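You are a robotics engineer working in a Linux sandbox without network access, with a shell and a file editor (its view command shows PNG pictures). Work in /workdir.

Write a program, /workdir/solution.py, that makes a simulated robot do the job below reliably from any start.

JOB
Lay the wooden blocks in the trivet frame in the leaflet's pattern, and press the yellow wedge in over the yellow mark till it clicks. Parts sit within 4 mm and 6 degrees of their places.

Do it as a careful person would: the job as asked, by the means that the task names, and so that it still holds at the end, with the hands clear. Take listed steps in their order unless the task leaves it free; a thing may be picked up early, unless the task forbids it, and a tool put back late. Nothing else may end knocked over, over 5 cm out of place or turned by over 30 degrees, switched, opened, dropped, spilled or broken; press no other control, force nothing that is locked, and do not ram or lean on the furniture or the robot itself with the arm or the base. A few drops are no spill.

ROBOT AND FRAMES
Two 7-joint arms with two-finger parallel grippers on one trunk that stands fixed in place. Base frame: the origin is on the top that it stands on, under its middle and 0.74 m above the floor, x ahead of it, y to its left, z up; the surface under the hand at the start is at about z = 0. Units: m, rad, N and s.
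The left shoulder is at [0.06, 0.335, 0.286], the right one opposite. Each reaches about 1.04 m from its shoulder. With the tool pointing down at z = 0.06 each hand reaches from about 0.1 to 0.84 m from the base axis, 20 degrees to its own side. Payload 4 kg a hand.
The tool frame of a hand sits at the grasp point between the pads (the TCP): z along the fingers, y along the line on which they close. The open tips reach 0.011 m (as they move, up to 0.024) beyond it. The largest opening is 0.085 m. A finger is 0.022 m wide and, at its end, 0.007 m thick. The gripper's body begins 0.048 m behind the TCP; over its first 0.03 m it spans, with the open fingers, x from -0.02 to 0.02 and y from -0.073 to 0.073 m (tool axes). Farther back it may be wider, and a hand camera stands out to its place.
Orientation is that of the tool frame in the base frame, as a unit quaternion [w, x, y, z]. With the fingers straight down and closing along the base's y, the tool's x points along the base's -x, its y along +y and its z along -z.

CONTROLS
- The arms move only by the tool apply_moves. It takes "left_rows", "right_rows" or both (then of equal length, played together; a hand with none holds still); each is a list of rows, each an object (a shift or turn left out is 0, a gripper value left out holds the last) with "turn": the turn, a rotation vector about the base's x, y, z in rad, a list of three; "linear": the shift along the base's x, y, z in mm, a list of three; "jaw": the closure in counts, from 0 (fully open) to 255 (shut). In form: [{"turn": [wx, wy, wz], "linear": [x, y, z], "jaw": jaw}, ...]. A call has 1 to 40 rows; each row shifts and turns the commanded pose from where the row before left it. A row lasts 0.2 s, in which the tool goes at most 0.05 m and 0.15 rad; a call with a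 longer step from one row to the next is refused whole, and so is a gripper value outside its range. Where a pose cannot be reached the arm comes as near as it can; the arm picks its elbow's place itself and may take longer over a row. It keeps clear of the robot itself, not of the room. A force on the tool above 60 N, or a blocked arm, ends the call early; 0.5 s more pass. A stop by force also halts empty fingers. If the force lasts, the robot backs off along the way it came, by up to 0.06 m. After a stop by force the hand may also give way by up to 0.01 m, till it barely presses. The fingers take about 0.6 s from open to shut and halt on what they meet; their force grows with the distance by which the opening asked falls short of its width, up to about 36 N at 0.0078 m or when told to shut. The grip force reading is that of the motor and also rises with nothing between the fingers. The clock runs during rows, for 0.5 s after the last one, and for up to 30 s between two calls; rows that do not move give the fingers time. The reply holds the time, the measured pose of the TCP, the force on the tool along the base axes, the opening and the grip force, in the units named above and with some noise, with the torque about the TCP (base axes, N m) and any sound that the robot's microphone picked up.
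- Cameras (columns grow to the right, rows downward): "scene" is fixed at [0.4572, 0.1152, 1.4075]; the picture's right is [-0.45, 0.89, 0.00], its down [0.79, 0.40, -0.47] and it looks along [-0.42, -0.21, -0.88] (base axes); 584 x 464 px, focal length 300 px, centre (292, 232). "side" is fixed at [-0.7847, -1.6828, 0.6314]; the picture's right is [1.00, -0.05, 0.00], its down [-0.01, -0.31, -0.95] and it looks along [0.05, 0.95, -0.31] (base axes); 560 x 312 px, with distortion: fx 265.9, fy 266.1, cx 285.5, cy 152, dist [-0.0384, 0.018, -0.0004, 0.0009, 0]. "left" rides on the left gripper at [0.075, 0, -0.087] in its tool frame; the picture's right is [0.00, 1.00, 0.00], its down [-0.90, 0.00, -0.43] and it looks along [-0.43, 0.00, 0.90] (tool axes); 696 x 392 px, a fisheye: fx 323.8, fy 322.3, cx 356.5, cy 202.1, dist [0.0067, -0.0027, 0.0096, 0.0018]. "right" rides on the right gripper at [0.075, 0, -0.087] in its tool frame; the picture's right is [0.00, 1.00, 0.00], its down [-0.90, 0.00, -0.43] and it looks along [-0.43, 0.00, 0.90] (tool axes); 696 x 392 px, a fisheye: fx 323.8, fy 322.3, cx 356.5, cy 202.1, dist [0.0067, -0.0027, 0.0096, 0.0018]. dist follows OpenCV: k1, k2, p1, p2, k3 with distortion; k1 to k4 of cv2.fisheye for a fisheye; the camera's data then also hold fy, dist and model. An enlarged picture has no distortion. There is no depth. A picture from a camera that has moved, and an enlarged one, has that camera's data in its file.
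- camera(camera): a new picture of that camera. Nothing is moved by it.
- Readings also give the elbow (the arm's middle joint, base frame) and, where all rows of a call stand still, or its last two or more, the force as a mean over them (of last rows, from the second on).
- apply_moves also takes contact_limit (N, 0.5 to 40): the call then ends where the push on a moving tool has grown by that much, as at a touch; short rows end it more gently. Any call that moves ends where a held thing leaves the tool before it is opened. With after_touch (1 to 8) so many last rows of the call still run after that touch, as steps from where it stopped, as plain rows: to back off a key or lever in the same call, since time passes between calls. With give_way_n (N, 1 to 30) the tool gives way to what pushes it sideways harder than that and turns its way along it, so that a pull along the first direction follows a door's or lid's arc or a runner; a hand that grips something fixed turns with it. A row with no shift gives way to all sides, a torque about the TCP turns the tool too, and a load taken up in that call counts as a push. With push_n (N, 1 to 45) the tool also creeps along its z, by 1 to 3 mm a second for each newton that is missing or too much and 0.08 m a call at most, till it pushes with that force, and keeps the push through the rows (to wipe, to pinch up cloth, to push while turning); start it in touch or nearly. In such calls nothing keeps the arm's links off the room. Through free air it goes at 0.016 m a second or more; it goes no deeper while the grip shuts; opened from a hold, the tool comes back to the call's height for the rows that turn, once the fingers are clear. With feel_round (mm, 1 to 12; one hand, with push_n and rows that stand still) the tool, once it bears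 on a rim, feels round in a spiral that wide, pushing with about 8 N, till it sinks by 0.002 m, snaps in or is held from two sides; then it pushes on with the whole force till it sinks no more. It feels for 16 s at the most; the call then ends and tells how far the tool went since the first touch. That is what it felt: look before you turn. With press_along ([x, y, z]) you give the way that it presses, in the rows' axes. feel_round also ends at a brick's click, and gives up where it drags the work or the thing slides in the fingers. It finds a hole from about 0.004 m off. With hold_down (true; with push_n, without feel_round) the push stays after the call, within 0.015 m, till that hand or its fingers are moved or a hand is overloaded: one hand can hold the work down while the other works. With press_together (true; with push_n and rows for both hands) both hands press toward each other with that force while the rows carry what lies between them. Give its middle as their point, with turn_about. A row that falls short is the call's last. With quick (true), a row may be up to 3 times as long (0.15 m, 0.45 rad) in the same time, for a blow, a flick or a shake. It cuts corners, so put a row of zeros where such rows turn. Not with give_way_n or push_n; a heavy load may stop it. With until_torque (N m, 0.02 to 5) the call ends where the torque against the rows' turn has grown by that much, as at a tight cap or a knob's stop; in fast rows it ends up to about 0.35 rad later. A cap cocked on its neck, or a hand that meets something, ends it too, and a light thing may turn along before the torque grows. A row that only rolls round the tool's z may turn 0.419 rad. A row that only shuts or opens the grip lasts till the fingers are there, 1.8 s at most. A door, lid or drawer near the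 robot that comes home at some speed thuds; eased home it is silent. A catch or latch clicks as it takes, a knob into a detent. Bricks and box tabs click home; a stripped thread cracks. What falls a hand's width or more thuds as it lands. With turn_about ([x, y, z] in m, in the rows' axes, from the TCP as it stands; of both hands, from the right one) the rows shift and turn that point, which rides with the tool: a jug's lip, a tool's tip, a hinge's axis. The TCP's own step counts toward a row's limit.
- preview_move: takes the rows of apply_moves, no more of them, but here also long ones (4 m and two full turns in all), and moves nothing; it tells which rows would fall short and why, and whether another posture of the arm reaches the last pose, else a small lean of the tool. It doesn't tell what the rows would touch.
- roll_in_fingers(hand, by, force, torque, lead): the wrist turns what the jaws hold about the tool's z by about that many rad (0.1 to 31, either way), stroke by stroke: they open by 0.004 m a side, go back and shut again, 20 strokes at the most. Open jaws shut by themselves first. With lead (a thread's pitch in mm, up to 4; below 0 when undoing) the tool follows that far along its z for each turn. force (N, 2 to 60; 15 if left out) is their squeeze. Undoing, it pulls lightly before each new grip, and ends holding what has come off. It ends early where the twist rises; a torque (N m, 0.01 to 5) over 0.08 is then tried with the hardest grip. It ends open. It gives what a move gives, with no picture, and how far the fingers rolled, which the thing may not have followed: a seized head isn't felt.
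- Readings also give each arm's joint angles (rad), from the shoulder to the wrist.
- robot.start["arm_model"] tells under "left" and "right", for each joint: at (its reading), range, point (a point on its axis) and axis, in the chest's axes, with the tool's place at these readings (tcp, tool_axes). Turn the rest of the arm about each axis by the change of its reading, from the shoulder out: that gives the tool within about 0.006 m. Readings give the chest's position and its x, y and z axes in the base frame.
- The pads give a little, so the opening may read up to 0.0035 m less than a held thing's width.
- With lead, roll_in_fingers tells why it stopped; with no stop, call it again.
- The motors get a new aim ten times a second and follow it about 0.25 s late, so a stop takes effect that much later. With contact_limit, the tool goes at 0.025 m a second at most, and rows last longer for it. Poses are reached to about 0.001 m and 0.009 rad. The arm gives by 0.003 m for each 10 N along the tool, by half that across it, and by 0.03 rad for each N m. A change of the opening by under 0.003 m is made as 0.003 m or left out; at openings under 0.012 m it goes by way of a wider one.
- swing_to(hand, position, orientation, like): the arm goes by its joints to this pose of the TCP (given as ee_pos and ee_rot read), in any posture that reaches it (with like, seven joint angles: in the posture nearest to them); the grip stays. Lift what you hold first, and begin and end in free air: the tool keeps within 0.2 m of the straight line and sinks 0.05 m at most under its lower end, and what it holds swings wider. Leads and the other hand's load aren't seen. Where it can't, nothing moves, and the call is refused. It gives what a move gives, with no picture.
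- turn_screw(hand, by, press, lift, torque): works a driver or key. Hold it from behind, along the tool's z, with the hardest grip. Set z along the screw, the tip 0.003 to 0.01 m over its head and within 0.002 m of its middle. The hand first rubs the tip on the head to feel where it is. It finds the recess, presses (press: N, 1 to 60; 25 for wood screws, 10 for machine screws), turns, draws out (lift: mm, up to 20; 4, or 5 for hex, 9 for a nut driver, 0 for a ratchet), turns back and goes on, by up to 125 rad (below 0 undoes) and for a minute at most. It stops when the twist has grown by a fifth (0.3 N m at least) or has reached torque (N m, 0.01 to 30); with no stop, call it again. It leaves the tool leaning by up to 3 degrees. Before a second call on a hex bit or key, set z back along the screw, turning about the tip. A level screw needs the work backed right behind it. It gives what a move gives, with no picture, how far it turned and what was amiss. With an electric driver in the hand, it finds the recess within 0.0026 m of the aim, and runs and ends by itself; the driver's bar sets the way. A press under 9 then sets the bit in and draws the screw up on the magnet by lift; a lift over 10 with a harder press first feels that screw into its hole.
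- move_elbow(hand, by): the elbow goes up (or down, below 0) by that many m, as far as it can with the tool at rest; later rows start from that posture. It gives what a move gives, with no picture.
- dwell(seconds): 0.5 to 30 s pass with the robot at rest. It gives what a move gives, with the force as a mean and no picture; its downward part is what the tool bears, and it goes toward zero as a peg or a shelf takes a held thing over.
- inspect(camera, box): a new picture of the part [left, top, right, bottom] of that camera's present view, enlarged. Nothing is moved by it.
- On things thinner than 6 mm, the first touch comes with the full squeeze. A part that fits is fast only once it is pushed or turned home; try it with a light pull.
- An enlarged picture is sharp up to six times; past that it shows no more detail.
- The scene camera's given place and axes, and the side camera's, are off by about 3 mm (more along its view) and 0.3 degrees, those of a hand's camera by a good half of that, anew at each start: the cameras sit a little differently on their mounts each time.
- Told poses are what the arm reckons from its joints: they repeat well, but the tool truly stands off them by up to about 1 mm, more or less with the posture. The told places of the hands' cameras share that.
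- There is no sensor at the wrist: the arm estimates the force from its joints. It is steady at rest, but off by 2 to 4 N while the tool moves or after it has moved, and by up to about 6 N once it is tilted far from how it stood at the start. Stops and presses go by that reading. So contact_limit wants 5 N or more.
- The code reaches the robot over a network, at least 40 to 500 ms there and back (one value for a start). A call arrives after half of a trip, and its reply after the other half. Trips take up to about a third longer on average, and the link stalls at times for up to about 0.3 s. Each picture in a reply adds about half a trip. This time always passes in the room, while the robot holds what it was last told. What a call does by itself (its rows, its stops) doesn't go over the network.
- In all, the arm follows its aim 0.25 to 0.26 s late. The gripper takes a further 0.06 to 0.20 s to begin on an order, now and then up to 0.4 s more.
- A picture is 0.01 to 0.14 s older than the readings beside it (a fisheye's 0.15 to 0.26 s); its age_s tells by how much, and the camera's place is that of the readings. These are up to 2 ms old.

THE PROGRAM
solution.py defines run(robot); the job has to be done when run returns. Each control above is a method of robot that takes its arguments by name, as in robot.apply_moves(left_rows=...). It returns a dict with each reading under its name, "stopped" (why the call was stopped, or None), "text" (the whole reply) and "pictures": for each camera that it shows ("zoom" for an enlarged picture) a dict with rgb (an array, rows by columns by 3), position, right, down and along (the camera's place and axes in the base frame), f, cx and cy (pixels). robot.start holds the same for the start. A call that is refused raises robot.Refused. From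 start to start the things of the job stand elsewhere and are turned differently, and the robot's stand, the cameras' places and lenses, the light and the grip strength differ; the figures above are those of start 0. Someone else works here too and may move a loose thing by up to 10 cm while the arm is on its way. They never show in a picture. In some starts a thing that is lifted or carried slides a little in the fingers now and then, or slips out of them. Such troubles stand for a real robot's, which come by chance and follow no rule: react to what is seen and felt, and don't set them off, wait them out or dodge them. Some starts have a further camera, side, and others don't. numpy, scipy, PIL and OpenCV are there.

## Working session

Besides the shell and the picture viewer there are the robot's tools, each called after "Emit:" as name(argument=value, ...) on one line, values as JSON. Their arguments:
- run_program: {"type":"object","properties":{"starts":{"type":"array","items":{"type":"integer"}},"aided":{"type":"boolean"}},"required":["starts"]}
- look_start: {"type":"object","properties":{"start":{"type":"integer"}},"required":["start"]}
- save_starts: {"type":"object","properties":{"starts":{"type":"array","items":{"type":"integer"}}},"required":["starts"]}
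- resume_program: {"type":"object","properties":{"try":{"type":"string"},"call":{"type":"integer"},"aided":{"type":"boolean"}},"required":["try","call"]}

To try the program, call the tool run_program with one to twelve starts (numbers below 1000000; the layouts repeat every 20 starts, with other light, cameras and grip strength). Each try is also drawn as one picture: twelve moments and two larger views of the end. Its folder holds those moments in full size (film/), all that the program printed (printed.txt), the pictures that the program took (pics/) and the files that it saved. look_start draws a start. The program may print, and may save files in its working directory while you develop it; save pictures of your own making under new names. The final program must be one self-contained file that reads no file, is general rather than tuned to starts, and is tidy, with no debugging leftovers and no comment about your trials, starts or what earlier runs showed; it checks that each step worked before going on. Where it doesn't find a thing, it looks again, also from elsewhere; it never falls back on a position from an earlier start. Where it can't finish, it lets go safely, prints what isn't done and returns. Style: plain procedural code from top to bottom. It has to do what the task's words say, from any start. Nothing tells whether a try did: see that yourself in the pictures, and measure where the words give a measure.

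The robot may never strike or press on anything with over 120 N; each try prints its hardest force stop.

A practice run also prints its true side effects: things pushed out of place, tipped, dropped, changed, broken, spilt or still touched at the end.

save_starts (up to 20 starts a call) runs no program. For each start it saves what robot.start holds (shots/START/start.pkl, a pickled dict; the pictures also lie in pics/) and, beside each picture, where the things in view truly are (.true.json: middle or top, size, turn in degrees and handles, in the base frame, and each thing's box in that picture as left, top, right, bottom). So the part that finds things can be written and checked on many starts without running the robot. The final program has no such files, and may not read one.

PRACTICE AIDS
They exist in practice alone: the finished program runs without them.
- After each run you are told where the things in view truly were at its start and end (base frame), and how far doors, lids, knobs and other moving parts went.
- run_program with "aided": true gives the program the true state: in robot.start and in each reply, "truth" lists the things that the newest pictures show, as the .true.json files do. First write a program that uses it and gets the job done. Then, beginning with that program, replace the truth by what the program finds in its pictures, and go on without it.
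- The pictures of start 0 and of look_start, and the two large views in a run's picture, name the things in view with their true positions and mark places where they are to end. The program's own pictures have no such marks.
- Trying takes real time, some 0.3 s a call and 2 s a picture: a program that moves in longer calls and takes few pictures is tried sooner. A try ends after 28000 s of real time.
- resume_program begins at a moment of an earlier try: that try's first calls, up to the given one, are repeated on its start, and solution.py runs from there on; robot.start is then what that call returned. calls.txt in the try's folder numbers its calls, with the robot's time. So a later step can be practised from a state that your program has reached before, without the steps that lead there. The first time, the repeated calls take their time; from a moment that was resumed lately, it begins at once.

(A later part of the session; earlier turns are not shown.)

```bash
cd /workdir/src; cat 30_find.py
```

```text
# ---------------------------------------------------------------- finding things

PITCH = 0.002
GRID = np.stack(np.meshgrid(np.arange(0, 0.6, PITCH), np.arange(-0.7, 0.6, PITCH), 0.02, indexing="ij"), -1)[:, :, 0]
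REACHES = [0.006, 0.004, 0.003, 0.002, 0.0015, 0.001, 0.0008]
FREE, FLAT = [0.01, 0.01, 0.002, 0.3, 0.3, 0.3], [0.01, 0.01, 0.002, 1e-4, 1e-4, 0.3]
UPRIGHT = [0.02, 0.02, 0.02, 0.03, 0.03, 0.03]
TAPER = np.array([[-0.004, -0.011], [0.004, -0.011], [0.007, -0.004], [0.007, 0.011], [-0.007, 0.011], [-0.007, -0.004]])
WOODS = dict(maple=(1.5, 1.27, 0.88), cherry=(0.95, 0.39, 0.25), walnut=(0.42, 0.31, 0.26))
TONES = np.array([[1, 0, 0], [-1, 1, 1], [0, -1, 0]], np.float32)
DOUBTFUL, ABSENT = 2.8, 6.0
PRINT_SCALE, EASEL_TILT = 0.447, np.radians(60)


def ring_edges(half, z, normals):
    """The four edges of a level rectangle; normals gives an edge's faces from its outward direction."""
    size = np.r_[half, 0]
    return [((out - np.cross(UP, out)) * size + z * UP, (out + np.cross(UP, out)) * size + z * UP, *normals(out))
            for out in np.array([[1, 0, 0], [0, 1, 0], [-1, 0, 0], [0, -1, 0]])]


def frame_edges():
    x, y = INSIDE - [MARK, 0]
    return (ring_edges(OUTSIDE, WALL, lambda out: (UP, out)) + ring_edges(OUTSIDE, -0.006, lambda out: (-UP, out))
            + ring_edges(INSIDE, WALL, lambda out: (UP, -out)) + ring_edges(INSIDE, 0, lambda out: (-out, -out))
            + [([x, -y, 0], [x, y, 0], UP, UP)])


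SHAPE = dict(long=outline(box_edges(HALF["long"]), 0.003, 0.001), square=outline(box_edges(HALF["square"]), 0.003, 0.001),
             wedge=outline(prism(2 * HALF["wedge"][0], TAPER), 0.003, 0.0005),
             ends=outline(prism(2 * HALF["wedge"][0], TAPER)[6:], 0.001, 0.0003),
             frame=outline(frame_edges(), 0.005, 0.0005),
             panel=outline(ring_edges(PRINT_SCALE * OUTSIDE, 0, lambda out: (UP, -UP)), 0.003))


def tones(view, points):
    """The colours at these places as redness, yellowness and lightness, on a log scale."""
    return np.log(sample(view, project(view, points)) + 5) @ TONES


def yellowness(colours):
    return colours[..., 1] - 1.2 * abs(colours[..., 0])


def unlike(colour):
    """How far a colour lies from that of each wood, allowing for shade and glare."""
    shade, glare = np.meshgrid(np.linspace(-1, 1, 41), np.linspace(0, 1, 41))
    found = {}
    for wood, rgb in WOODS.items():
        light = (np.exp(shade)[..., None] * rgb) ** 2.2 + glare[..., None] ** 2.2
        off = (np.log(light) / 2.2 @ TONES - colour) / [0.07, 0.06, 0.1]
        found[wood] = np.sqrt(np.min((off ** 2).sum(-1) + (shade / 0.35) ** 2 + (glare / 0.4) ** 2))
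    return found


def table_end(view):
    """How far to the left the table's wood reaches."""
    strip = np.stack(np.meshgrid(np.arange(0.2, 0.45, 0.01), np.arange(0.48, 0.85, 0.004), 0, indexing="ij"), -1)[:, :, 0]
    warmth = np.ma.median(np.ma.array(tones(view, strip)[..., :2].sum(-1), mask=~in_sight(view, strip)), 0)
    return strip[0, np.argmin(warmth[6:] - warmth[:-6]), 1]


def board_grey(views):
    """A camera's rendering of the grey board, the commonest colour in the middle of the table."""
    middle = GRID[(abs(GRID[..., 0] - 0.33) < 0.11) & (abs(GRID[..., 1]) < 0.25)][::7]
    seen = np.vstack([tones(view, middle)[in_sight(view, middle)] for view in views])
    return np.median(seen[norm(seen[:, :2] - np.median(seen[:, :2], 0), axis=1) < 0.08], 0)


def colour_at(job, views, points):
    seen = np.vstack([tones(view, points)[in_sight(view, points)] - job["grey"][view["name"]] for view in views])
    return np.median(seen, 0) if len(seen) else np.zeros(3)


def table_map(job, views, lift=0.0):
    """The table from above, each spot taken mainly from the views most nearly over it."""
    total, weight, plane = 0, 1e-9, GRID + lift * UP
    for view in views:
        inward = ndimage.distance_transform_edt(in_sight(view, plane))
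        slant = norm(plane[..., :2] - view["eye"][:2], axis=2) / view["eye"][2]
        share = (np.minimum(inward / 15, 1) * np.exp(-10 * slant))[..., None]
        total, weight = total + share * (tones(view, plane) - job["grey"][view["name"]]), weight + share
    return (total / weight).astype(np.float32)


def matches(image, half, angles, count):
    """Where a rectangle differs most from what lies on each of its sides: row, column and angle, the best first."""
    rows, columns = image.shape[:2]
    size, (long, short) = int(np.hypot(rows, columns)), np.round(half[:2] / PITCH).astype(int)
    scores, add_up = [], np.ones((1, 3))
    for angle in angles:
        M = cv2.getRotationMatrix2D((columns / 2, rows / 2), -float(angle), 1)
        M[:, 2] += (size - columns) / 2, (size - rows) / 2
        turned = cv2.warpAffine(image, M, (size, size))
        end, side = cv2.blur(turned, (2 * short - 3, 3)), cv2.blur(turned, (3, 2 * long - 3))
        steps = [cv2.transform((np.roll(strip, s * (far - 3), axis) - np.roll(strip, s * (far + 3), axis)) ** 2, add_up) ** 0.5
                 for strip, far, axis in ((end, long, 0), (side, short, 1)) for s in (-1, 1)]
        mean, square = (cv2.blur(power, (2 * short - 3, 2 * long - 3)) for power in (turned, turned ** 2))
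        score = 1 / sum(1 / (step + 0.01) for step in steps) / np.sqrt(abs(cv2.transform(square - mean ** 2, add_up)) + 0.01)
        scores.append(cv2.warpAffine(score, M, (columns, rows), flags=cv2.INTER_LINEAR | cv2.WARP_INVERSE_MAP))
    best, angle = np.max(scores, 0), np.radians(angles)[np.argmax(scores, 0)]
    peaks = sorted(np.argwhere(best == ndimage.maximum_filter(best, 15)), key=lambda peak: -best[tuple(peak)])
    return [(i, j, angle[i, j]) for i, j in peaks[:count]]


def guesses_on_table(image, kind, count):
    angles = np.arange(0, 90 if kind == "square" else 180, 10)
    return [pose(GRID[i, j], yawed(angle)) for i, j, angle in matches(image, HALF[kind], angles, count)]


def views_of(views, T, count=3):
    """The views that show a place best, all from one camera."""
    around = at(T, 0.015 * np.r_[np.eye(3), -np.eye(3)])
    showing = sorted((view for view in views if in_sight(view, around).mean() > 0.8),
                     key=lambda view: norm(view["eye"] - T[:3, 3]))
    cameras = [[view for view in showing if view["name"] == hand][:count] for hand in SIDE]
    return max(cameras, key=lambda mine: sum(norm(view["eye"] - T[:3, 3]) ** -4 for view in mine[:2]))


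def best_fit(views, kind, guesses, sigma, boxes=(), reaches=REACHES, **options):
    return max((fit(views, SHAPE[kind], T, reaches, sigma, boxes, **options) for T in guesses), key=lambda result: result[1])


def settle(views, kind, T, tries, solids):
    """A part's pose near a guess and outside these boxes: lying flat if that fits as well as any, else leaning."""
    def best_of(guesses, sigma):
        fits = [fit(views, SHAPE[kind], guess, REACHES, sigma, solids) for guess in guesses]
        return max(((P, share + 20 * min(gap([(P, HALF[kind])], solids) + 0.003, 0)) for P, share in fits),
                   key=lambda result: result[1])

    rng, level = np.random.default_rng(0), pose(T[:3, 3], yawed(heading(T[:3, 0])))
    toward_eye = (views[0]["eye"] - T[:3, 3]) / (views[0]["eye"][2] - T[2, 3]) - UP
    shifts = [np.zeros(3), 0.008 * toward_eye, 0.016 * toward_eye + 0.002 * UP, -0.009 * UP, 0.009 * (toward_eye + UP)]
    rolls = [pose(axes=rot([k * np.pi / 2, 0, 0])) for k in range(4 if kind == "wedge" else 1)]
    flat, quality = best_of([shifted(level, shift) @ roll for shift in shifts for roll in rolls], FLAT)
    if not 0.25 < quality < 0.78:
        return flat, quality
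    guesses = [T, flat]
    for k in range(tries):
        side = rot(np.pi / 2 * np.eye(3)[k // 2 % 2]) if k % 2 and kind != "wedge" else np.eye(3)
        turn = rot(rng.normal(size=3) * ([0.3, 0.1, 0.05] if kind == "wedge" else [0.25, 0.25, 0.15]))
        guesses.append(shifted(flat, rng.normal(size=3) * 0.003 + shifts[k // 4 % 2]) @ pose(axes=turn @ side))
    leaning, better = best_of(guesses, FREE)
    return (leaning, better - 0.07) if better - 0.07 > quality else (flat, quality)


def turned_over(views, T):
    """The wedge's pose with its taper the other way, if its end faces show it so; else None."""
    poses = [best_fit(views, "wedge", [P], FREE, reaches=REACHES[3:])[0] for P in (T, T @ OVER)]
    given, over = (best_fit(views, "ends", [P], [0.001] * 3 + [0.02] * 3, reaches=REACHES[4:])[1] for P in poses)
    return poses[1] if over > max(given + 0.05, 0.6) else None


def patch(T, half):
    """Points on the face of a box that looks up most."""
    axis = np.argmax(abs(T[2, :3]))
    spots = np.array(list(itertools.product(np.linspace(-0.6, 0.6, 5), repeat=2)))
    return at(T, np.insert(spots, axis, np.sign(T[2, axis]), 1) * half)


def slot_at(row, column, cells, wood):
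    middle = [-INSIDE[0] + CELL * (column + cells / 2), INSIDE[1] - CELL * (row + 0.5), HALF["long"][2]]
    return dict(kind="long" if cells == 2 else "square", wood=wood, T=pose(middle), row=row, filled=False)


def read_panel(job, views, T):
    """The blocks' places in the order of laying, from the picture of the trivet from above. Empty if it is unclear."""
    def printed(x, y, half):
        return colour_at(job, views, patch(T @ pose([PRINT_SCALE * x, PRINT_SCALE * y, 0]), PRINT_SCALE * np.r_[half, 0]))

    cells = np.array([[printed(*slot_at(row, column, 1, None)["T"][:2, 3], [0.012, 0.012]) for column in range(COLUMNS)]
                      for row in range(ROWS)])
    red, light = [(c - c.min()) / (np.ptp(c) + 1e-6) for c in (cells[..., 0], cells[..., 2])]
    woods = np.where(light > 0.7, "maple", np.where(red > 0.55, "cherry", "walnut"))
    spread = max(norm(cells[woods == wood] - np.median(cells[woods == wood], 0), axis=1).max() for wood in set(woods.flat))
    if len(set(woods.flat)) < 3 or spread > 0.3 * np.ptp(cells[..., 2]):
        return []
    if yellowness(printed(INSIDE[0] - MARK / 2, 0, [0.004, 0.05])) < yellowness(cells).max():
        return []
    slots = []
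    for row in range(ROWS):
        column = 0
        while column < COLUMNS:
            size = 2 if column + 1 < COLUMNS and woods[row, column] == woods[row, column + 1] else 1
            slots.append(slot_at(row, column, size, str(woods[row, column])))
            column += size
    return slots + [dict(kind="wedge", wood="yellow", row=None, filled=False,
                         T=pose([INSIDE[0] - MARK / 2, 0, HALF["wedge"][2]], yawed(np.pi / 2)))]


def find_panels(views):
    """Poses of dark upright rectangles on the leaflet that stands behind the board, the clearest first."""
    slope = np.array([np.cos(EASEL_TILT), 0, np.sin(EASEL_TILT)])
    axes = np.column_stack([[0, -1, 0], slope, np.cross([0, -1, 0], slope)])
    across, up = np.meshgrid(np.arange(-0.45, 0.45, PITCH), np.arange(-0.06, 0.3, PITCH), indexing="ij")
    found = []
    for view, foot in itertools.product(views, (0.49, 0.55)):
        sheet = at(pose([foot, 0, 0], axes), np.stack([across, up, 0 * up], -1))
        for i, j, _ in matches(tones(view, sheet) * in_sight(view, sheet)[..., None], PRINT_SCALE * OUTSIDE, [0], 4):
            T, quality = best_fit([view], "panel", [pose(sheet[i, j], axes)], UPRIGHT)
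            if quality > 0.6 and in_sight(view, at(T, SHAPE["panel"]["points"])).all():
                found.append((quality, T))
    return [T for _, T in sorted(found, key=lambda result: -result[0])]


def read_leaflet(job, views):
    """Reads the pattern from close by and notes where the leaflet stands. Tells whether it could."""
    for guess in find_panels(views)[:4]:
        hand = "left" if guess[1, 3] > 0 else "right"
        park(job, other(hand))
        if travel(job, hand, downward(guess[:3, 3] + [-0.22, 0, 0.2], -SIDE[hand] * np.pi / 2)):
            view = look(job, hand, guess[:3, 3], 0.08)
            guesses = [shifted(guess, shift) for shift in 0.008 * np.r_[np.eye(3), -np.eye(3)]]
            T, quality = best_fit([view], "panel", guesses, [0.02] * 3 + [0.1] * 3, reaches=[0.012, 0.009, *REACHES])
            job["slots"] = read_panel(job, [view], T) if quality > 0.75 else []
            if job["slots"]:
                job["leaflet"] = carried(T, [span((-0.39, 0.07), (-0.08, 0.27), (-0.2, 0.002))])
                return True
    return False


def laid_boxes(job, frame):
    return [(frame @ slot["T"], HALF[slot["kind"]]) for slot in job["slots"] if slot["filled"]]


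def ground_boxes(job):
    """What a loose part cannot lie in: the table, the frame's floor and the laid blocks."""
    x, y = OUTSIDE
    floor = carried(job["frame"], [span((-x, x), (-y, y), (-0.1, 0)), span((-1, 1), (-1, 1), (-0.1, -0.02))])
    return floor + laid_boxes(job, job["frame"])


def find_frame(job, views, bars):
    """Finds the frame from the yellow bar that is its mark."""
    guesses = [bar @ pose(axes=yawed(side * np.pi / 2)) @ pose([MARK / 2 - INSIDE[0], 0, 0]) for bar in bars for side in (1, -1)]
    best = 0.5
    for guess in guesses + [job["frame"]] * (job["frame"] is not None):
        near = views_of(views, guess, 4)
        T, _ = fit(near, SHAPE["frame"], guess, [0.01, 0.008], [0.02, 0.02, 0.001, 1e-4, 1e-4, 0.3], laid_boxes(job, guess))
        T, quality = best_fit(near, "frame", [T], [0.01, 0.01, 0.002, 0.003, 0.003, 0.3], laid_boxes(job, T))
        if quality > best:
            job["frame"], best = T, quality
    return best > 0.5


def misfit(part, slot):
    """How unlikely it is that a thing that was seen is the part for this place."""
    if part["kind"] != slot["kind"]:
        return 100
    off = 0 if part["kind"] == "wedge" else 2 * part["unlike"][slot["wood"]] - 1.5 * min(part["unlike"].values())
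    return off + 8 * max(0.9 - part["quality"], 0)


def yellow_bars(colours, count):
    return guesses_on_table(np.dstack([np.clip(yellowness(colours), 0, 0.7)] * 3), "wedge", count)


def guesses_in(colours, lift, counts):
    """Kinds and poses of what may be parts in a map of the table at this height."""
    contrast = colours * np.array([1.5, 1.5, 1], np.float32)
    guesses = [("wedge", T) for T in yellow_bars(colours, counts[0])]
    guesses += [(kind, T) for kind, count in zip(("long", "square"), counts[1:]) for T in guesses_on_table(contrast, kind, count)]
    return [(kind, shifted(T, lift * UP)) for kind, T in guesses]


def on_mark(job, T):
    T = inv(job["frame"]) @ T
    return abs(T[0, 3] - INSIDE[0] + MARK / 2) < 0.012 and abs(T[1, 3]) < 0.02 and abs(T[1, 0]) > 0.98


def looks_laid(job, view, kind, T):
    """Whether what seems to be a part's top over the frame is of mixed woods, or has laid blocks of its wood behind it."""
    top = patch(T, HALF[kind] * [1.2, 1.2, 1])
    colours, eye, spots = tones(view, top), at(inv(job["frame"]), view["eye"]), at(inv(job["frame"]), top)
    spots = eye + (spots - eye) * (2 * HALF[kind][2] - eye[2]) / (spots[:, 2:] - eye[2])
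    woods = [slot["wood"] for slot in job["slots"] if slot["filled"]
             for spot in spots if np.all(abs(spot - slot["T"][:3, 3]) < HALF[slot["kind"]] + 0.001)]
    off = unlike(np.median(colours, 0) - job["grey"][view["name"]])
    return bool(woods) and (norm(colours.std(0)) > 0.3 or woods.count(min(off, key=off.get)) > 0.75 * len(spots))


def try_guesses(job, views, guesses, seen, daylight, credit):
    """Adds to the things seen those guesses that have a part's colour, fitted to the views."""
    solids = ground_boxes(job)
    for kind, guess in guesses:
        near = views_of(views, guess)
        taken = job["leaflet"] + solids + [part_box(part) for part in seen if part["quality"] > 0.72]
        if not near or gap([(guess, np.full(3, 0.001))], taken) < 0:
            continue
        red, yellow, _ = colour = colour_at(job, near, patch(guess, 0.7 * HALF[kind]))
        if red < -0.13 or yellow < -0.1 or (yellowness(colour) > 0.4) != (kind == "wedge"):
            continue
        if looks_laid(job, near[0], kind, guess):
            continue
        T, quality = settle(near, kind, guess, 8, solids)
        if quality < 0.38 or gap([(T, HALF[kind])], job["leaflet"]) < -0.003 or (kind == "wedge" and on_mark(job, T)):
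            continue
        shade = daylight[tuple(np.round((guess[:2, 3] - GRID[0, 0, :2]) / PITCH).astype(int))]
        colours = [colour_at(job, near, patch(T, HALF[kind])) - [0, 0, 0.6 * shade]]
        colours += [known for place, known in job["colours"] if norm((T - place)[:3, 3]) < 0.01]
        doubt = sum(norm((T - place)[:2, 3]) < 0.015 for place in job["phantoms"]) + 2 * looks_laid(job, near[0], kind, T)
        seen.append(dict(kind=kind, T=T, quality=quality + credit - 0.17 * doubt, unlike=unlike(colours[-1])))


def name_parts(job, seen):
    """Chooses among the things seen the parts that are still needed. Returns the worst misfit."""
    parts, needs = [], [slot for slot in job["slots"] if not slot["filled"]]
    for part in sorted(seen, key=lambda part: -part["quality"] - 0.1 * (part["kind"] != "square")):
        if gap([part_box(part)], [part_box(known) for known in parts]) > -0.006:
            parts.append(part)
    cost = np.array([[misfit(part, slot) for part in parts] + [ABSENT] * len(needs) for slot in needs])
    pairs = linear_sum_assignment(cost)
    job["parts"] = [dict(parts[j], wood=needs[i]["wood"]) for i, j in zip(*pairs) if j < len(parts)]
    return cost[pairs].max()


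def find_things(job, views):
    """Finds the frame and the loose parts, also on top of the laid ones. Returns the worst misfit."""
    colours, seen = table_map(job, views), []
    if not find_frame(job, views, yellow_bars(colours, 4)):
        return ABSENT
    outside = (abs(at(inv(job["frame"]), GRID)[..., :2]) - OUTSIDE).max(-1)
    lightness = np.clip(128 + 60 * colours[..., 2] * (outside > 0), 0, 255).astype(np.uint8)
    daylight = (cv2.medianBlur(lightness, 51) - 128.0) / 60
    try_guesses(job, views, [(part["kind"], part["T"]) for part in job["parts"] if part["quality"] > 0.72], seen, daylight, 0.06)
    try_guesses(job, views, guesses_in(colours, 0, (4, 22, 40)), seen, daylight, 0)
    if name_parts(job, seen) > DOUBTFUL:
        for lift in (0.015, 0.031):
            raised = table_map(job, views, lift + 0.006) * (outside < 0.05)[..., None]
            try_guesses(job, views, guesses_in(raised, lift, (2, 24, 28)), seen, daylight, -0.1)
    return name_parts(job, seen)


def survey(job):
    """Looks over the table, from lower down and elsewhere while something is missing."""
    views = []
    for stops, x, height, limit in (((0.46, 0.33, 0.19, 0.05), 0.31, 0.31, DOUBTFUL),
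                                    ((0.5, 0.39, 0.28, 0.17, 0.06), 0.37, 0.2, ABSENT),
                                    ((0.23, 0.13, 0.03), 0.25, 0.2, ABSENT)):
        views += sweep(job, stops, x, height)
        for hand in SIDE:
            if hand not in job["grey"]:
                job["grey"][hand] = board_grey([view for view in views if view["name"] == hand])
        if (job["slots"] or read_leaflet(job, views)) and find_things(job, views) < limit:
            break
    else:
        job["phantoms"], job["colours"] = [], []
    if not job["slots"] or job["frame"] is None:
        raise RuntimeError("the leaflet's pattern or the frame was not found")
    job["level"] += [T[:3, 3] for T in [job["frame"]] + [part["T"] for part in job["parts"]]
                     if T[2, 2] > 0.99 and abs(T[2, 3] - job["frame"][2, 3] - 0.002) < 0.004]
    debug("survey", len(views), len(job["parts"]), job["frame"][:3, 3], parts=job["parts"], frame=job["frame"], slots=job["slots"])  # DEBUG
```

```bash
cd /workdir/src; cat 40_handle.py
```

```text
# ---------------------------------------------------------------- picking up and putting down

HOVER, SHORT = 0.05, 0.0125
LEANS = (0, 0.3, -0.3, 0.5, -0.5, 0.7, -0.7, 0.85, -0.85, 1.0, -1.0)


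def symmetries(kind):
    """The turns that leave a part looking the same."""
    flips = [np.eye(4)] + [OVER] * (kind != "wedge")
    return [pose(axes=yawed(k * np.pi / 2)) @ flip for k in range(0, 4, 1 if kind == "square" else 2) for flip in flips]


def backed(T, distance):
    return T @ pose([0, 0, -distance])


def grip_on(part, top, closing, depth, lean=0.0, along=0.0):
    """The tool pose and width for fingers that come from the part's top direction and shut along another."""
    half = HALF[part["kind"]]
    width, z = 2 * abs(closing) @ half, rot(lean * closing) @ -top
    tip = np.array([along, 0, 0]) - z * (abs(top) @ half - depth + 0.011 * np.sin(abs(lean))) / np.cos(lean)
    return part["T"] @ pose(tip - z * fingertip(width), np.column_stack([np.cross(closing, z), closing, z])), width


def grips(part):
    """The ways to take a part from above: tool pose, width and how awkward the hold is."""
    x, y, z = np.eye(3)
    if part["kind"] != "wedge":
        ways = [(s * top, closing, top @ HALF[part["kind"]] + 0.003 if lean else 0.0095, lean, 0, skew)
                for top, closing in itertools.permutations((x, y, z), 2)
                for s in (1, -1) for lean in LEANS for skew in (0, 0.25, -0.25)]
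        ways += [(s * y, z, 0.005, 0, 0, 0) for s in (1, -1)] + [(s * x, z, 0.005, 0, 0, 0) for s in (1, -1)]
        if part["kind"] == "long":
            ways += [(s * top, closing, 0.0105, 0, along, 0) for top, closing in ((z, y), (y, z))
                     for s in (1, -1) for along in (0.02, -0.02)]
    elif part["T"][2, 2] > 0.7:
        ways = [(z, y, 0.012 if lean else 0.006, lean, along, 0) for lean in LEANS[:5] for along in (0, 0.025, -0.025)]
    else:
        ways = [(top, closing, depth, lean, along, 0) for lean in LEANS[:3] for along in (0.042, -0.042)
                for top, closing, depth in ((y, z, 0.011), (-y, z, 0.011), (-z, y, 0.015))]
    found = []
    for (top, closing, depth, lean, along, skew), s in itertools.product(ways, (1, -1)):
        if min(part["T"][2, :3] @ top, part["T"][2, :3] @ rot(lean * s * closing) @ top) > 0.5:
            turned = dict(part, T=part["T"] @ pose(axes=rot(skew * top)))
            awkward = abs(lean) + 4 * abs(along) + 10 * abs(skew) + (part["kind"] != "wedge" and not top[2]) + (depth < 0.006)
            found.append((*grip_on(turned, top, s * closing, depth, lean, along), awkward))
    return sorted(found, key=lambda grip: grip[2])


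def lowest(boxes):
    return min(T[2, 3] - abs(T[2, :3]) @ half for T, half in boxes)


def room_at(job, hand, part, T, width):
    """How far the fingers can open round a part that rests here; zero if the hand cannot get at it."""
    box, above = [part_box(part)], backed(T, HOVER)
    if (all(in_reach(hand, P) for P in (T, above, shifted(T, HOVER * UP)))
            and lowest(carried(T, finger_boxes(width))) > lowest(box) + 0.002):
        for wide in width + np.array([0.018, 0.009, 0.005]):
            stops = (T, wide), (T, width), (backed(T, 0.02), wide), (above, wide)
            if (all(clearance(job, hand, P, w, part, alone=True) > 0 for P, w in stops)
                    and gap(carried(T, finger_boxes(wide)), box) > 0.002):
                return wide
    return 0


def ways_in(job, hand, slot, held):
    """The poses in the frame at which this hand can lay a part that it holds so."""
    ways = []
    for S in symmetries(slot["kind"]):
        T = slot["T"] @ S @ inv(held)
        half = HALF[slot["kind"]]
        reach, wide = (0, 0.02) if slot["kind"] == "wedge" else (half[0] + 2 * SHORT, 2 * half[0] + 0.006)
        stops = [(job["frame"] @ shifted(T, shift), width) for shift, width in
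                 (([0, 0, 0], wide), ([SHORT, 0, HOVER], wide), ([reach, 0, 0], 0))]
        if T[2, 2] < -0.98 and abs(T[0, 1]) > 0.98 and all(in_reach(hand, P) and room_gap(job, P, w) > 0.014 for P, w in stops):
            ways.append(slot["T"] @ S)
    return ways


def slot_for(job, part):
    return next(slot for slot in job["slots"] if not slot["filled"] and (slot["kind"], slot["wood"]) == (part["kind"], part["wood"]))


def lies_near(job, part):
    """Whether a part lies flat in the frame and so near the slot that is next that it can be pushed home."""
    slot = next(slot for slot in job["slots"] if not slot["filled"])
    T = inv(job["frame"] @ slot["T"]) @ part["T"]
    turn = min((turn_between(S, T) for S in symmetries(part["kind"])), key=norm)
    return slot_for(job, part) is slot and np.all(abs(np.r_[T[:3, 3], turn]) < [0.025, 0.009, 0.007, 0.1, 0.1, 0.2])


def regrips(job, hand, part, T):
    """How often a part that is taken with this tool pose has to be put down again before it can be laid."""
    slot = slot_for(job, part)
    if part["kind"] == "wedge" and part["T"][2, 2] < 0.7:
        return 0 if ways_in(job, other(hand), slot, inv(grip_on(part, UP, np.eye(3)[1], 0.006)[0]) @ part["T"]) else 1
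    if abs(T[:3, 2] @ part["T"][:3, 2]) < 0.5:
        return 2
    return 0 if ways_in(job, hand, slot, inv(T) @ part["T"]) else 1


def best_grip(job, parts, hands=SIDE):
    """The easiest way to take one of these parts, best of all so that it can go straight into its slot."""
    best = dict(cost=np.inf)
    for part, hand in itertools.product(parts, hands):
        place, here = part["T"][:3, 3], job["aim"][hand]
        doubt = (sum(1 + (tried == hand) for tried, spot in job["failures"] if norm(spot - place) < 0.02)
                 + 2 * max(0.8 - part["quality"], 0) + 250 * max(-SIDE[hand] * place[1], 0) ** 3 + 0.4 * (hand != job["busy"]))
        for T, width, awkward in grips(part):
            cost = doubt + 2 * awkward + 0.1 * norm(turn_between(here, T)) + 0.3 * norm((T - here)[:3, 3])
            wide = cost < best["cost"] and room_at(job, hand, part, T, width)
            if wide:
                detours = regrips(job, hand, part, T)
                cost += 3.5 * detours + 60 * (width + 0.018 - wide)
                if cost < best["cost"]:
                    best = dict(cost=cost, part=part, hand=hand, T=T, width=width, wide=wide, detours=detours)
    return best if "part" in best else None


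def next_grip(job, wanted):
    """The best grip on one of these parts or, if they are hemmed in, on a neighbour that is in the fingers' way."""
    def cost_without(neighbour):
        grip = best_grip(dict(job, parts=[part for part in job["parts"] if part is not neighbour]), wanted)
        return grip["cost"] if grip else np.inf

    grip = best_grip(job, wanted)
    cost = grip["cost"] if grip else np.inf
    if cost < 7:
        return grip
    near = [part for part in job["parts"] if any(0 < norm((part["T"] - each["T"])[:3, 3]) < 0.15 for each in wanted)]
    return best_grip(job, [part for part in near if cost_without(part) < cost - 3]) or grip


def use(job, hand):
    """Makes room for this hand."""
    park(job, other(hand))
    if abs(np.array(job["now"][hand + "_joint angles"]) - joints(hand, job["aim"][hand]))[2] > 0.6 and not job["held"][hand]:
        park(job, hand)
    job["busy"] = hand


def examine(job, hand, part, above, wide):
    """Measures a part's pose from two close views, the last from the pose above it. Tells whether it is there."""
    steps = [(0.13, 0), (0.08, 0)] * (part["kind"] == "wedge") + [(0.05, 0), (0, 0.06), (0, -0.06), (-0.05, 0)]
    aside = [above @ pose([x, y, -0.01]) for x, y in steps]
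    aside = [T for T in aside if in_reach(hand, T) and clearance(job, hand, T, OPEN) > 0.005]
    views = [look(job, hand, part["T"][:3, 3], HALF[part["kind"]][0] + 0.03)
             for T in aside[:1] + [above] if travel(job, hand, T, wide)]
    if not views:
        return False
    near = [part_box(each) for each in job["parts"] if each is not part and norm((each["T"] - part["T"])[:3, 3]) < 0.1]
    T, quality = settle(views, part["kind"], part["T"], 32, near + ground_boxes(job))
    if part["kind"] == "wedge" and (over := turned_over(views, T)) is not None:
        T = over
    debug("examine", part["kind"], part["wood"], hand, T[:3, 3], T[2, :3], quality, (T - part["T"])[:3, 3] * 1000, T=T, guess=part["T"])  # DEBUG
    if quality < (0.45 if part["kind"] == "wedge" else 0.61):
        job["phantoms"].append(part["T"])
        return False
    part.update(T=T, quality=quality)
    if part["kind"] == "wedge" or any(norm((T - place)[:3, 3]) < 0.01 for place, _ in job["colours"]):
        return True
    colour = colour_at(job, views, patch(T, HALF[part["kind"]]))
    off = unlike(colour)
    debug("colour", colour, np.array(list(off.values())))  # DEBUG
    if off[part["wood"]] > min(off.values()) + 0.3:
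        job["colours"].append((T, colour))
        return False
    return True


def look_closer(job, part):
    """Examines a part for which no grip is known. Tells whether it is there."""
    place = part["T"][:3, 3]
    hand = "left" if place[1] > 0 else "right"
    use(job, hand)
    for back, facing in itertools.product((0, 0.04, 0.08), np.radians([-90, -135, -45, 180, 0, 135, 45, 90])):
        T = downward(place + 0.1 * UP, SIDE[hand] * facing) @ pose([-back, 0, 0])
        if in_reach(hand, T) and clearance(job, hand, T, OPEN) > 0.003:
            return examine(job, hand, part, T, OPEN)
    return True


def drag_free(job, part):
    """Draws a part that the fingers cannot get round a little way into the open, with the shut tips on its top."""
    top = patch(part["T"], HALF[part["kind"]]).mean(0)
    hand, things = "left" if top[1] > 0 else "right", thing_boxes(job, part)
    use(job, hand)
    shifts = [yawed(angle) @ [0.025, 0, 0] for angle in np.arange(12) * np.pi / 6]

    def merit(shift):
        room = gap([(shifted(part["T"], s * shift + 0.003 * UP), HALF[part["kind"]] - 0.002) for s in (0.5, 1)], things)
        return room > 0 and best_grip(job, [dict(part, T=shifted(part["T"], shift))]) is not None, room

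    shift = max(shifts, key=merit)
    for lean, angle, facing in itertools.product((0, 0.3, 0.55), np.arange(8) * np.pi / 4, np.arange(4) * np.pi / 2):
        T = backed(downward(top, facing, yawed(angle) @ [lean, 0, 0]), fingertip(0))
        above = shifted(T, 0.03 * UP)
        if all(in_reach(hand, P) and clearance(job, hand, P, 0, part) > 0 for P in (shifted(T, 0.003 * UP), above)):
            if travel(job, hand, above, 0):
                move(job, hand, [shifted(T, -0.006 * UP)], 0.003, contact_limit=6)
                move(job, hand, [shifted(job["aim"][hand], shift - 0.002 * UP)], 0.004)
                move(job, hand, [shifted(job["aim"][hand], HOVER * UP)], 0.015)
                debug("dragged", shift, lean)  # DEBUG
            return


def holds(job, hand):
    """Whether the fingers are still shut on their part; forgets the part if not."""
    held = job["held"][hand]
    if held and not -0.005 < opening(job, hand) - held["width"] < 0.002:
        debug("lost", hand, opening(job, hand))  # DEBUG
        job["held"][hand] = None
    return job["held"][hand] is not None


def close_on(job, hand, part, T, width, wide):
    """Goes in on a part from just above and grips it. Backs out again if that fails."""
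    if move(job, hand, [T], 0.01, jaw_for(wide), contact_limit=8) or norm((tool(job, hand) - T)[:3, 3]) < 0.002:
        set_jaw(job, hand, 0)
        held = inv(tool(job, hand)) @ part["T"]
        across = held[:3, np.argmax(abs(held[1, :3]))]
        held = pose(held[:3, 3] * [1, 0, 1], rot(np.cross(across, [0, np.sign(across[1]), 0])) @ held[:3, :3])
        job["held"][hand] = dict(part, T=held, width=width)
        debug("grip", opening(job, hand), (tool(job, hand) - T)[:3, 3] * 1000)  # DEBUG
        if holds(job, hand):
            return True
        job["phantoms"].append(part["T"])
        set_jaw(job, hand, wide)
    move(job, hand, [backed(T, HOVER)], 0.02)
    return False


def pick(job, parts):
    """Takes up one of these parts or one that is in the way of that. Returns the hand that holds it, or None."""
    for _ in range(4):
        grip = next_grip(job, parts)
        if not grip:
            drag_free(job, parts[0])
            return None
        hand, part = grip["hand"], grip["part"]
        debug("plan", hand, part["kind"], part["wood"], grip["cost"], grip["detours"], grip["T"][:3, 2])  # DEBUG
        use(job, hand)
        job["failures"].append((hand, part["T"][:3, 3]))
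        if not examine(job, hand, part, backed(grip["T"], HOVER), grip["wide"]) or lies_near(job, part):
            return None
        job["failures"].pop()
        grip = best_grip(job, [part], [hand])
        if grip:
            break
    else:
        return None
    T = grip["T"]
    if not travel(job, hand, backed(T, HOVER), grip["wide"]) or not close_on(job, hand, part, T, grip["width"], grip["wide"]):
        job["failures"].append((hand, part["T"][:3, 3]))
        return None
    job["parts"] = [each for each in job["parts"] if each is not part]
    move(job, hand, [shifted(T, 0.01 * UP)], 0.006) and move(job, hand, [shifted(T, HOVER * UP)], 0.02)
    return hand if holds(job, hand) else None


def see_held(job, hand, view):
    """Measures how the part sits in the fingers, where it may have slid. Tells whether it was seen there."""
    held, axes = job["held"][hand], view["tool"][:3, :3]
    guess, sigma = view["tool"] @ held["T"], [0.001, 0.0003, 0.0005, 0.005, 0.03, 0.005]
    slides = [-z * UP + x * axes[:, 0] for x, z in ((0, 0.003), (0, 0.0055), (0, 0.008), (0.005, 0), (-0.005, 0))]
    turns = [pose(axes=rot([0, angle, 0])) for angle in (0.2, -0.2)] * (held["kind"] == "wedge")
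    others = [shifted(guess, slide) for slide in slides] + [view["tool"] @ turn @ held["T"] for turn in turns]
    T, quality = best_fit([view], held["kind"], [guess], sigma, reaches=REACHES[1:], A=axes)
    slid, better = best_fit([view], held["kind"], others, sigma, reaches=REACHES[1:], A=axes)
    debug("slid", better - quality, (inv(view["tool"]) @ slid - held["T"])[:3, 3] * 1000, np.degrees(turn_between(held["T"], inv(view["tool"]) @ slid))[1])  # DEBUG
    if better > quality + 0.08:
        T, quality = slid, better
    debug("held", quality, (inv(view["tool"]) @ T - held["T"])[:3, 3] * 1000, np.degrees(turn_between(held["T"], inv(view["tool"]) @ T)), T=T)  # DEBUG
    if quality > 0.5:
        held["T"] = inv(view["tool"]) @ T
    return quality > 0.5


def let_go(job, hand, room):
    held = job["held"][hand]
    set_jaw(job, hand, held["width"] + room)
    job["held"][hand] = None
    return dict(held, T=tool(job, hand) @ held["T"])


def eased(part, held):
    """A resting part tipped on to an edge, as far as is needed to keep the hand that holds it off the board."""
    lean = lean_and_facing(part["T"] @ inv(held["T"]))[0]
    T = pose(part["T"][:3, 3], rot(-lean * max(1 - 0.6 / (norm(lean) + 1e-9), 0)) @ part["T"][:3, :3])
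    return dict(part, T=shifted(T, (lowest([part_box(part)]) - lowest([(T, HALF[part["kind"]])])) * UP))


def free_places(job, hand):
    """Poses in which the held part can be let go on a free spot of the board, the most useful first."""
    held = job["held"][hand]
    level = np.array(job["level"])
    spots = {tuple(np.round((0.4 * (a + b) + 0.2 * level.mean(0))[:2] / 0.02)) for a in level for b in level}
    middle = np.array([0.36, job["frame"][1, 3] / 2])
    up = -held["T"][2, :3]
    flat = up[2] > 0.5 or (up[2] < -0.5 and held["kind"] != "wedge")
    axis = 2 if flat else np.argmax(abs(up))
    resting = np.eye(3)[np.roll([0, 1, 2], 2 - axis)] * [[1], [np.sign(up[axis])], [np.sign(up[axis])]]
    height = BOARD + HALF[held["kind"]][axis]
    things, second_best = thing_boxes(job), []
    for spot in sorted(0.02 * np.array(list(spots)), key=lambda spot: norm(spot - middle)):
        for angle in np.arange(8) * np.pi / 4:
            part = dict(held, T=pose([*spot, height], yawed(angle) @ resting))
            put = eased(part, held)
            if gap([part_box(part)], things) > 0.025 and room_at(job, hand, put, put["T"] @ inv(held["T"]), held["width"]):
                grip = best_grip(job, [part])
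                if grip and grip["detours"] <= (0 if flat else 1):
                    yield put["T"]
                    things.append(part_box(part))
                else:
                    second_best.append(put["T"])
        if len(second_best) > 20:
            break
    yield from second_best[:3]


def put_aside(job, hand):
    """Sets the held part down flat on the board, where it can be taken up in a better way."""
    for place in itertools.islice(free_places(job, hand), 4):
        if travel(job, hand, shifted(place, HOVER * UP) @ inv(job["held"][hand]["T"])) and holds(job, hand):
            see_held(job, hand, look(job, hand))
            T = place @ inv(job["held"][hand]["T"])
            if move(job, hand, [shifted(T, 0.01 * UP)], 0.01, contact_limit=8):
                move(job, hand, [shifted(T, -0.002 * UP)], 0.003, contact_limit=6)
            if holds(job, hand) and (tool(job, hand) - T)[2, 3] < 0.009:
                job["parts"].append(let_go(job, hand, 0.012))
                debug("aside", job["parts"][-1]["T"][:3, 3])  # DEBUG
                return move(job, hand, [backed(job["aim"][hand], HOVER)], 0.015)
            move(job, hand, [shifted(T, HOVER * UP)], 0.015)
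        if not holds(job, hand):
            break
    return False


def set_down(job, hand):
    """Frees a hand of its part: on a free spot if there is one, else on whatever lies below."""
    if holds(job, hand) and not put_aside(job, hand) and holds(job, hand):
        here = job["aim"][hand]
        move(job, hand, [shifted(here, (0.02 - here[2, 3]) * UP)], 0.004, contact_limit=6)
        if holds(job, hand):
            job["parts"].append(let_go(job, hand, 0.008))
        move(job, hand, [here], 0.015)


def hand_over(job, giver):
    """Turns the wedge a quarter round its length by passing it to the other hand. Tells whether it did."""
    taker, held = other(giver), job["held"][giver]
    x, y, z = np.eye(3)
    lying = abs(held["T"][1, 2]) > 0.7
    top, closing, depth = (z, y, 0.006) if lying else (y, z, 0.011)
    along = -0.02 * np.sign(inv(held["T"])[0, 3])
    toward_giver, toward_taker = unit([0, SIDE[giver], 1]), unit([0, SIDE[taker], 1])
    back = -np.sign(held["T"][2, :3] @ closing) * closing
    axes = (np.column_stack([np.cross(toward_giver, toward_taker), toward_giver, toward_taker])
            @ np.array([np.cross(back, top), back, top]))
    for place, s in itertools.product(([0.38, 0, 0.085], [0.38, 0.08, 0.085], [0.38, -0.08, 0.085], [0.32, 0, 0.1]), (1, -1)):
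        part = dict(held, T=pose(place, axes))
        offer, (T, width) = part["T"] @ inv(held["T"]), grip_on(part, top, s * closing, depth, 0, along)
        if all(in_reach(hand, P) and in_reach(hand, backed(P, 0.07)) and clearance(job, hand, P, 0.04, alone=True) > 0
               for hand, P in ((giver, offer), (taker, T))) and (T[:3, 0] @ part["T"][:3, 0]) * along > 0:
            break
    else:
        return False
    if not (travel(job, giver, offer) and holds(job, giver) and travel(job, taker, backed(T, HOVER), width + 0.02)):
        return False
    guess = tool(job, giver) @ held["T"]
    fingers = carried(tool(job, giver), finger_boxes(held["width"]), 0.002)
    views = [look(job, taker)]
    part["T"], quality = best_fit(views, "wedge", [guess], [0.002] * 3 + [0.02, 0.1, 0.1], fingers)
    debug("offer", quality, (part["T"] - guess)[:3, 3] * 1000, np.degrees(turn_between(guess, part["T"])), T=part["T"])  # DEBUG
    T, width = grip_on(part, top, s * closing, depth, 0, along)
    if quality < 0.5 or not (move(job, taker, [backed(T, HOVER / 2)], 0.015) and close_on(job, taker, part, T, width, width + 0.02)):
        park(job, taker)
        return False
    let_go(job, giver, 0.014)
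    move(job, giver, [backed(job["aim"][giver], 0.07)], 0.015)
    use(job, taker)
    return True
```

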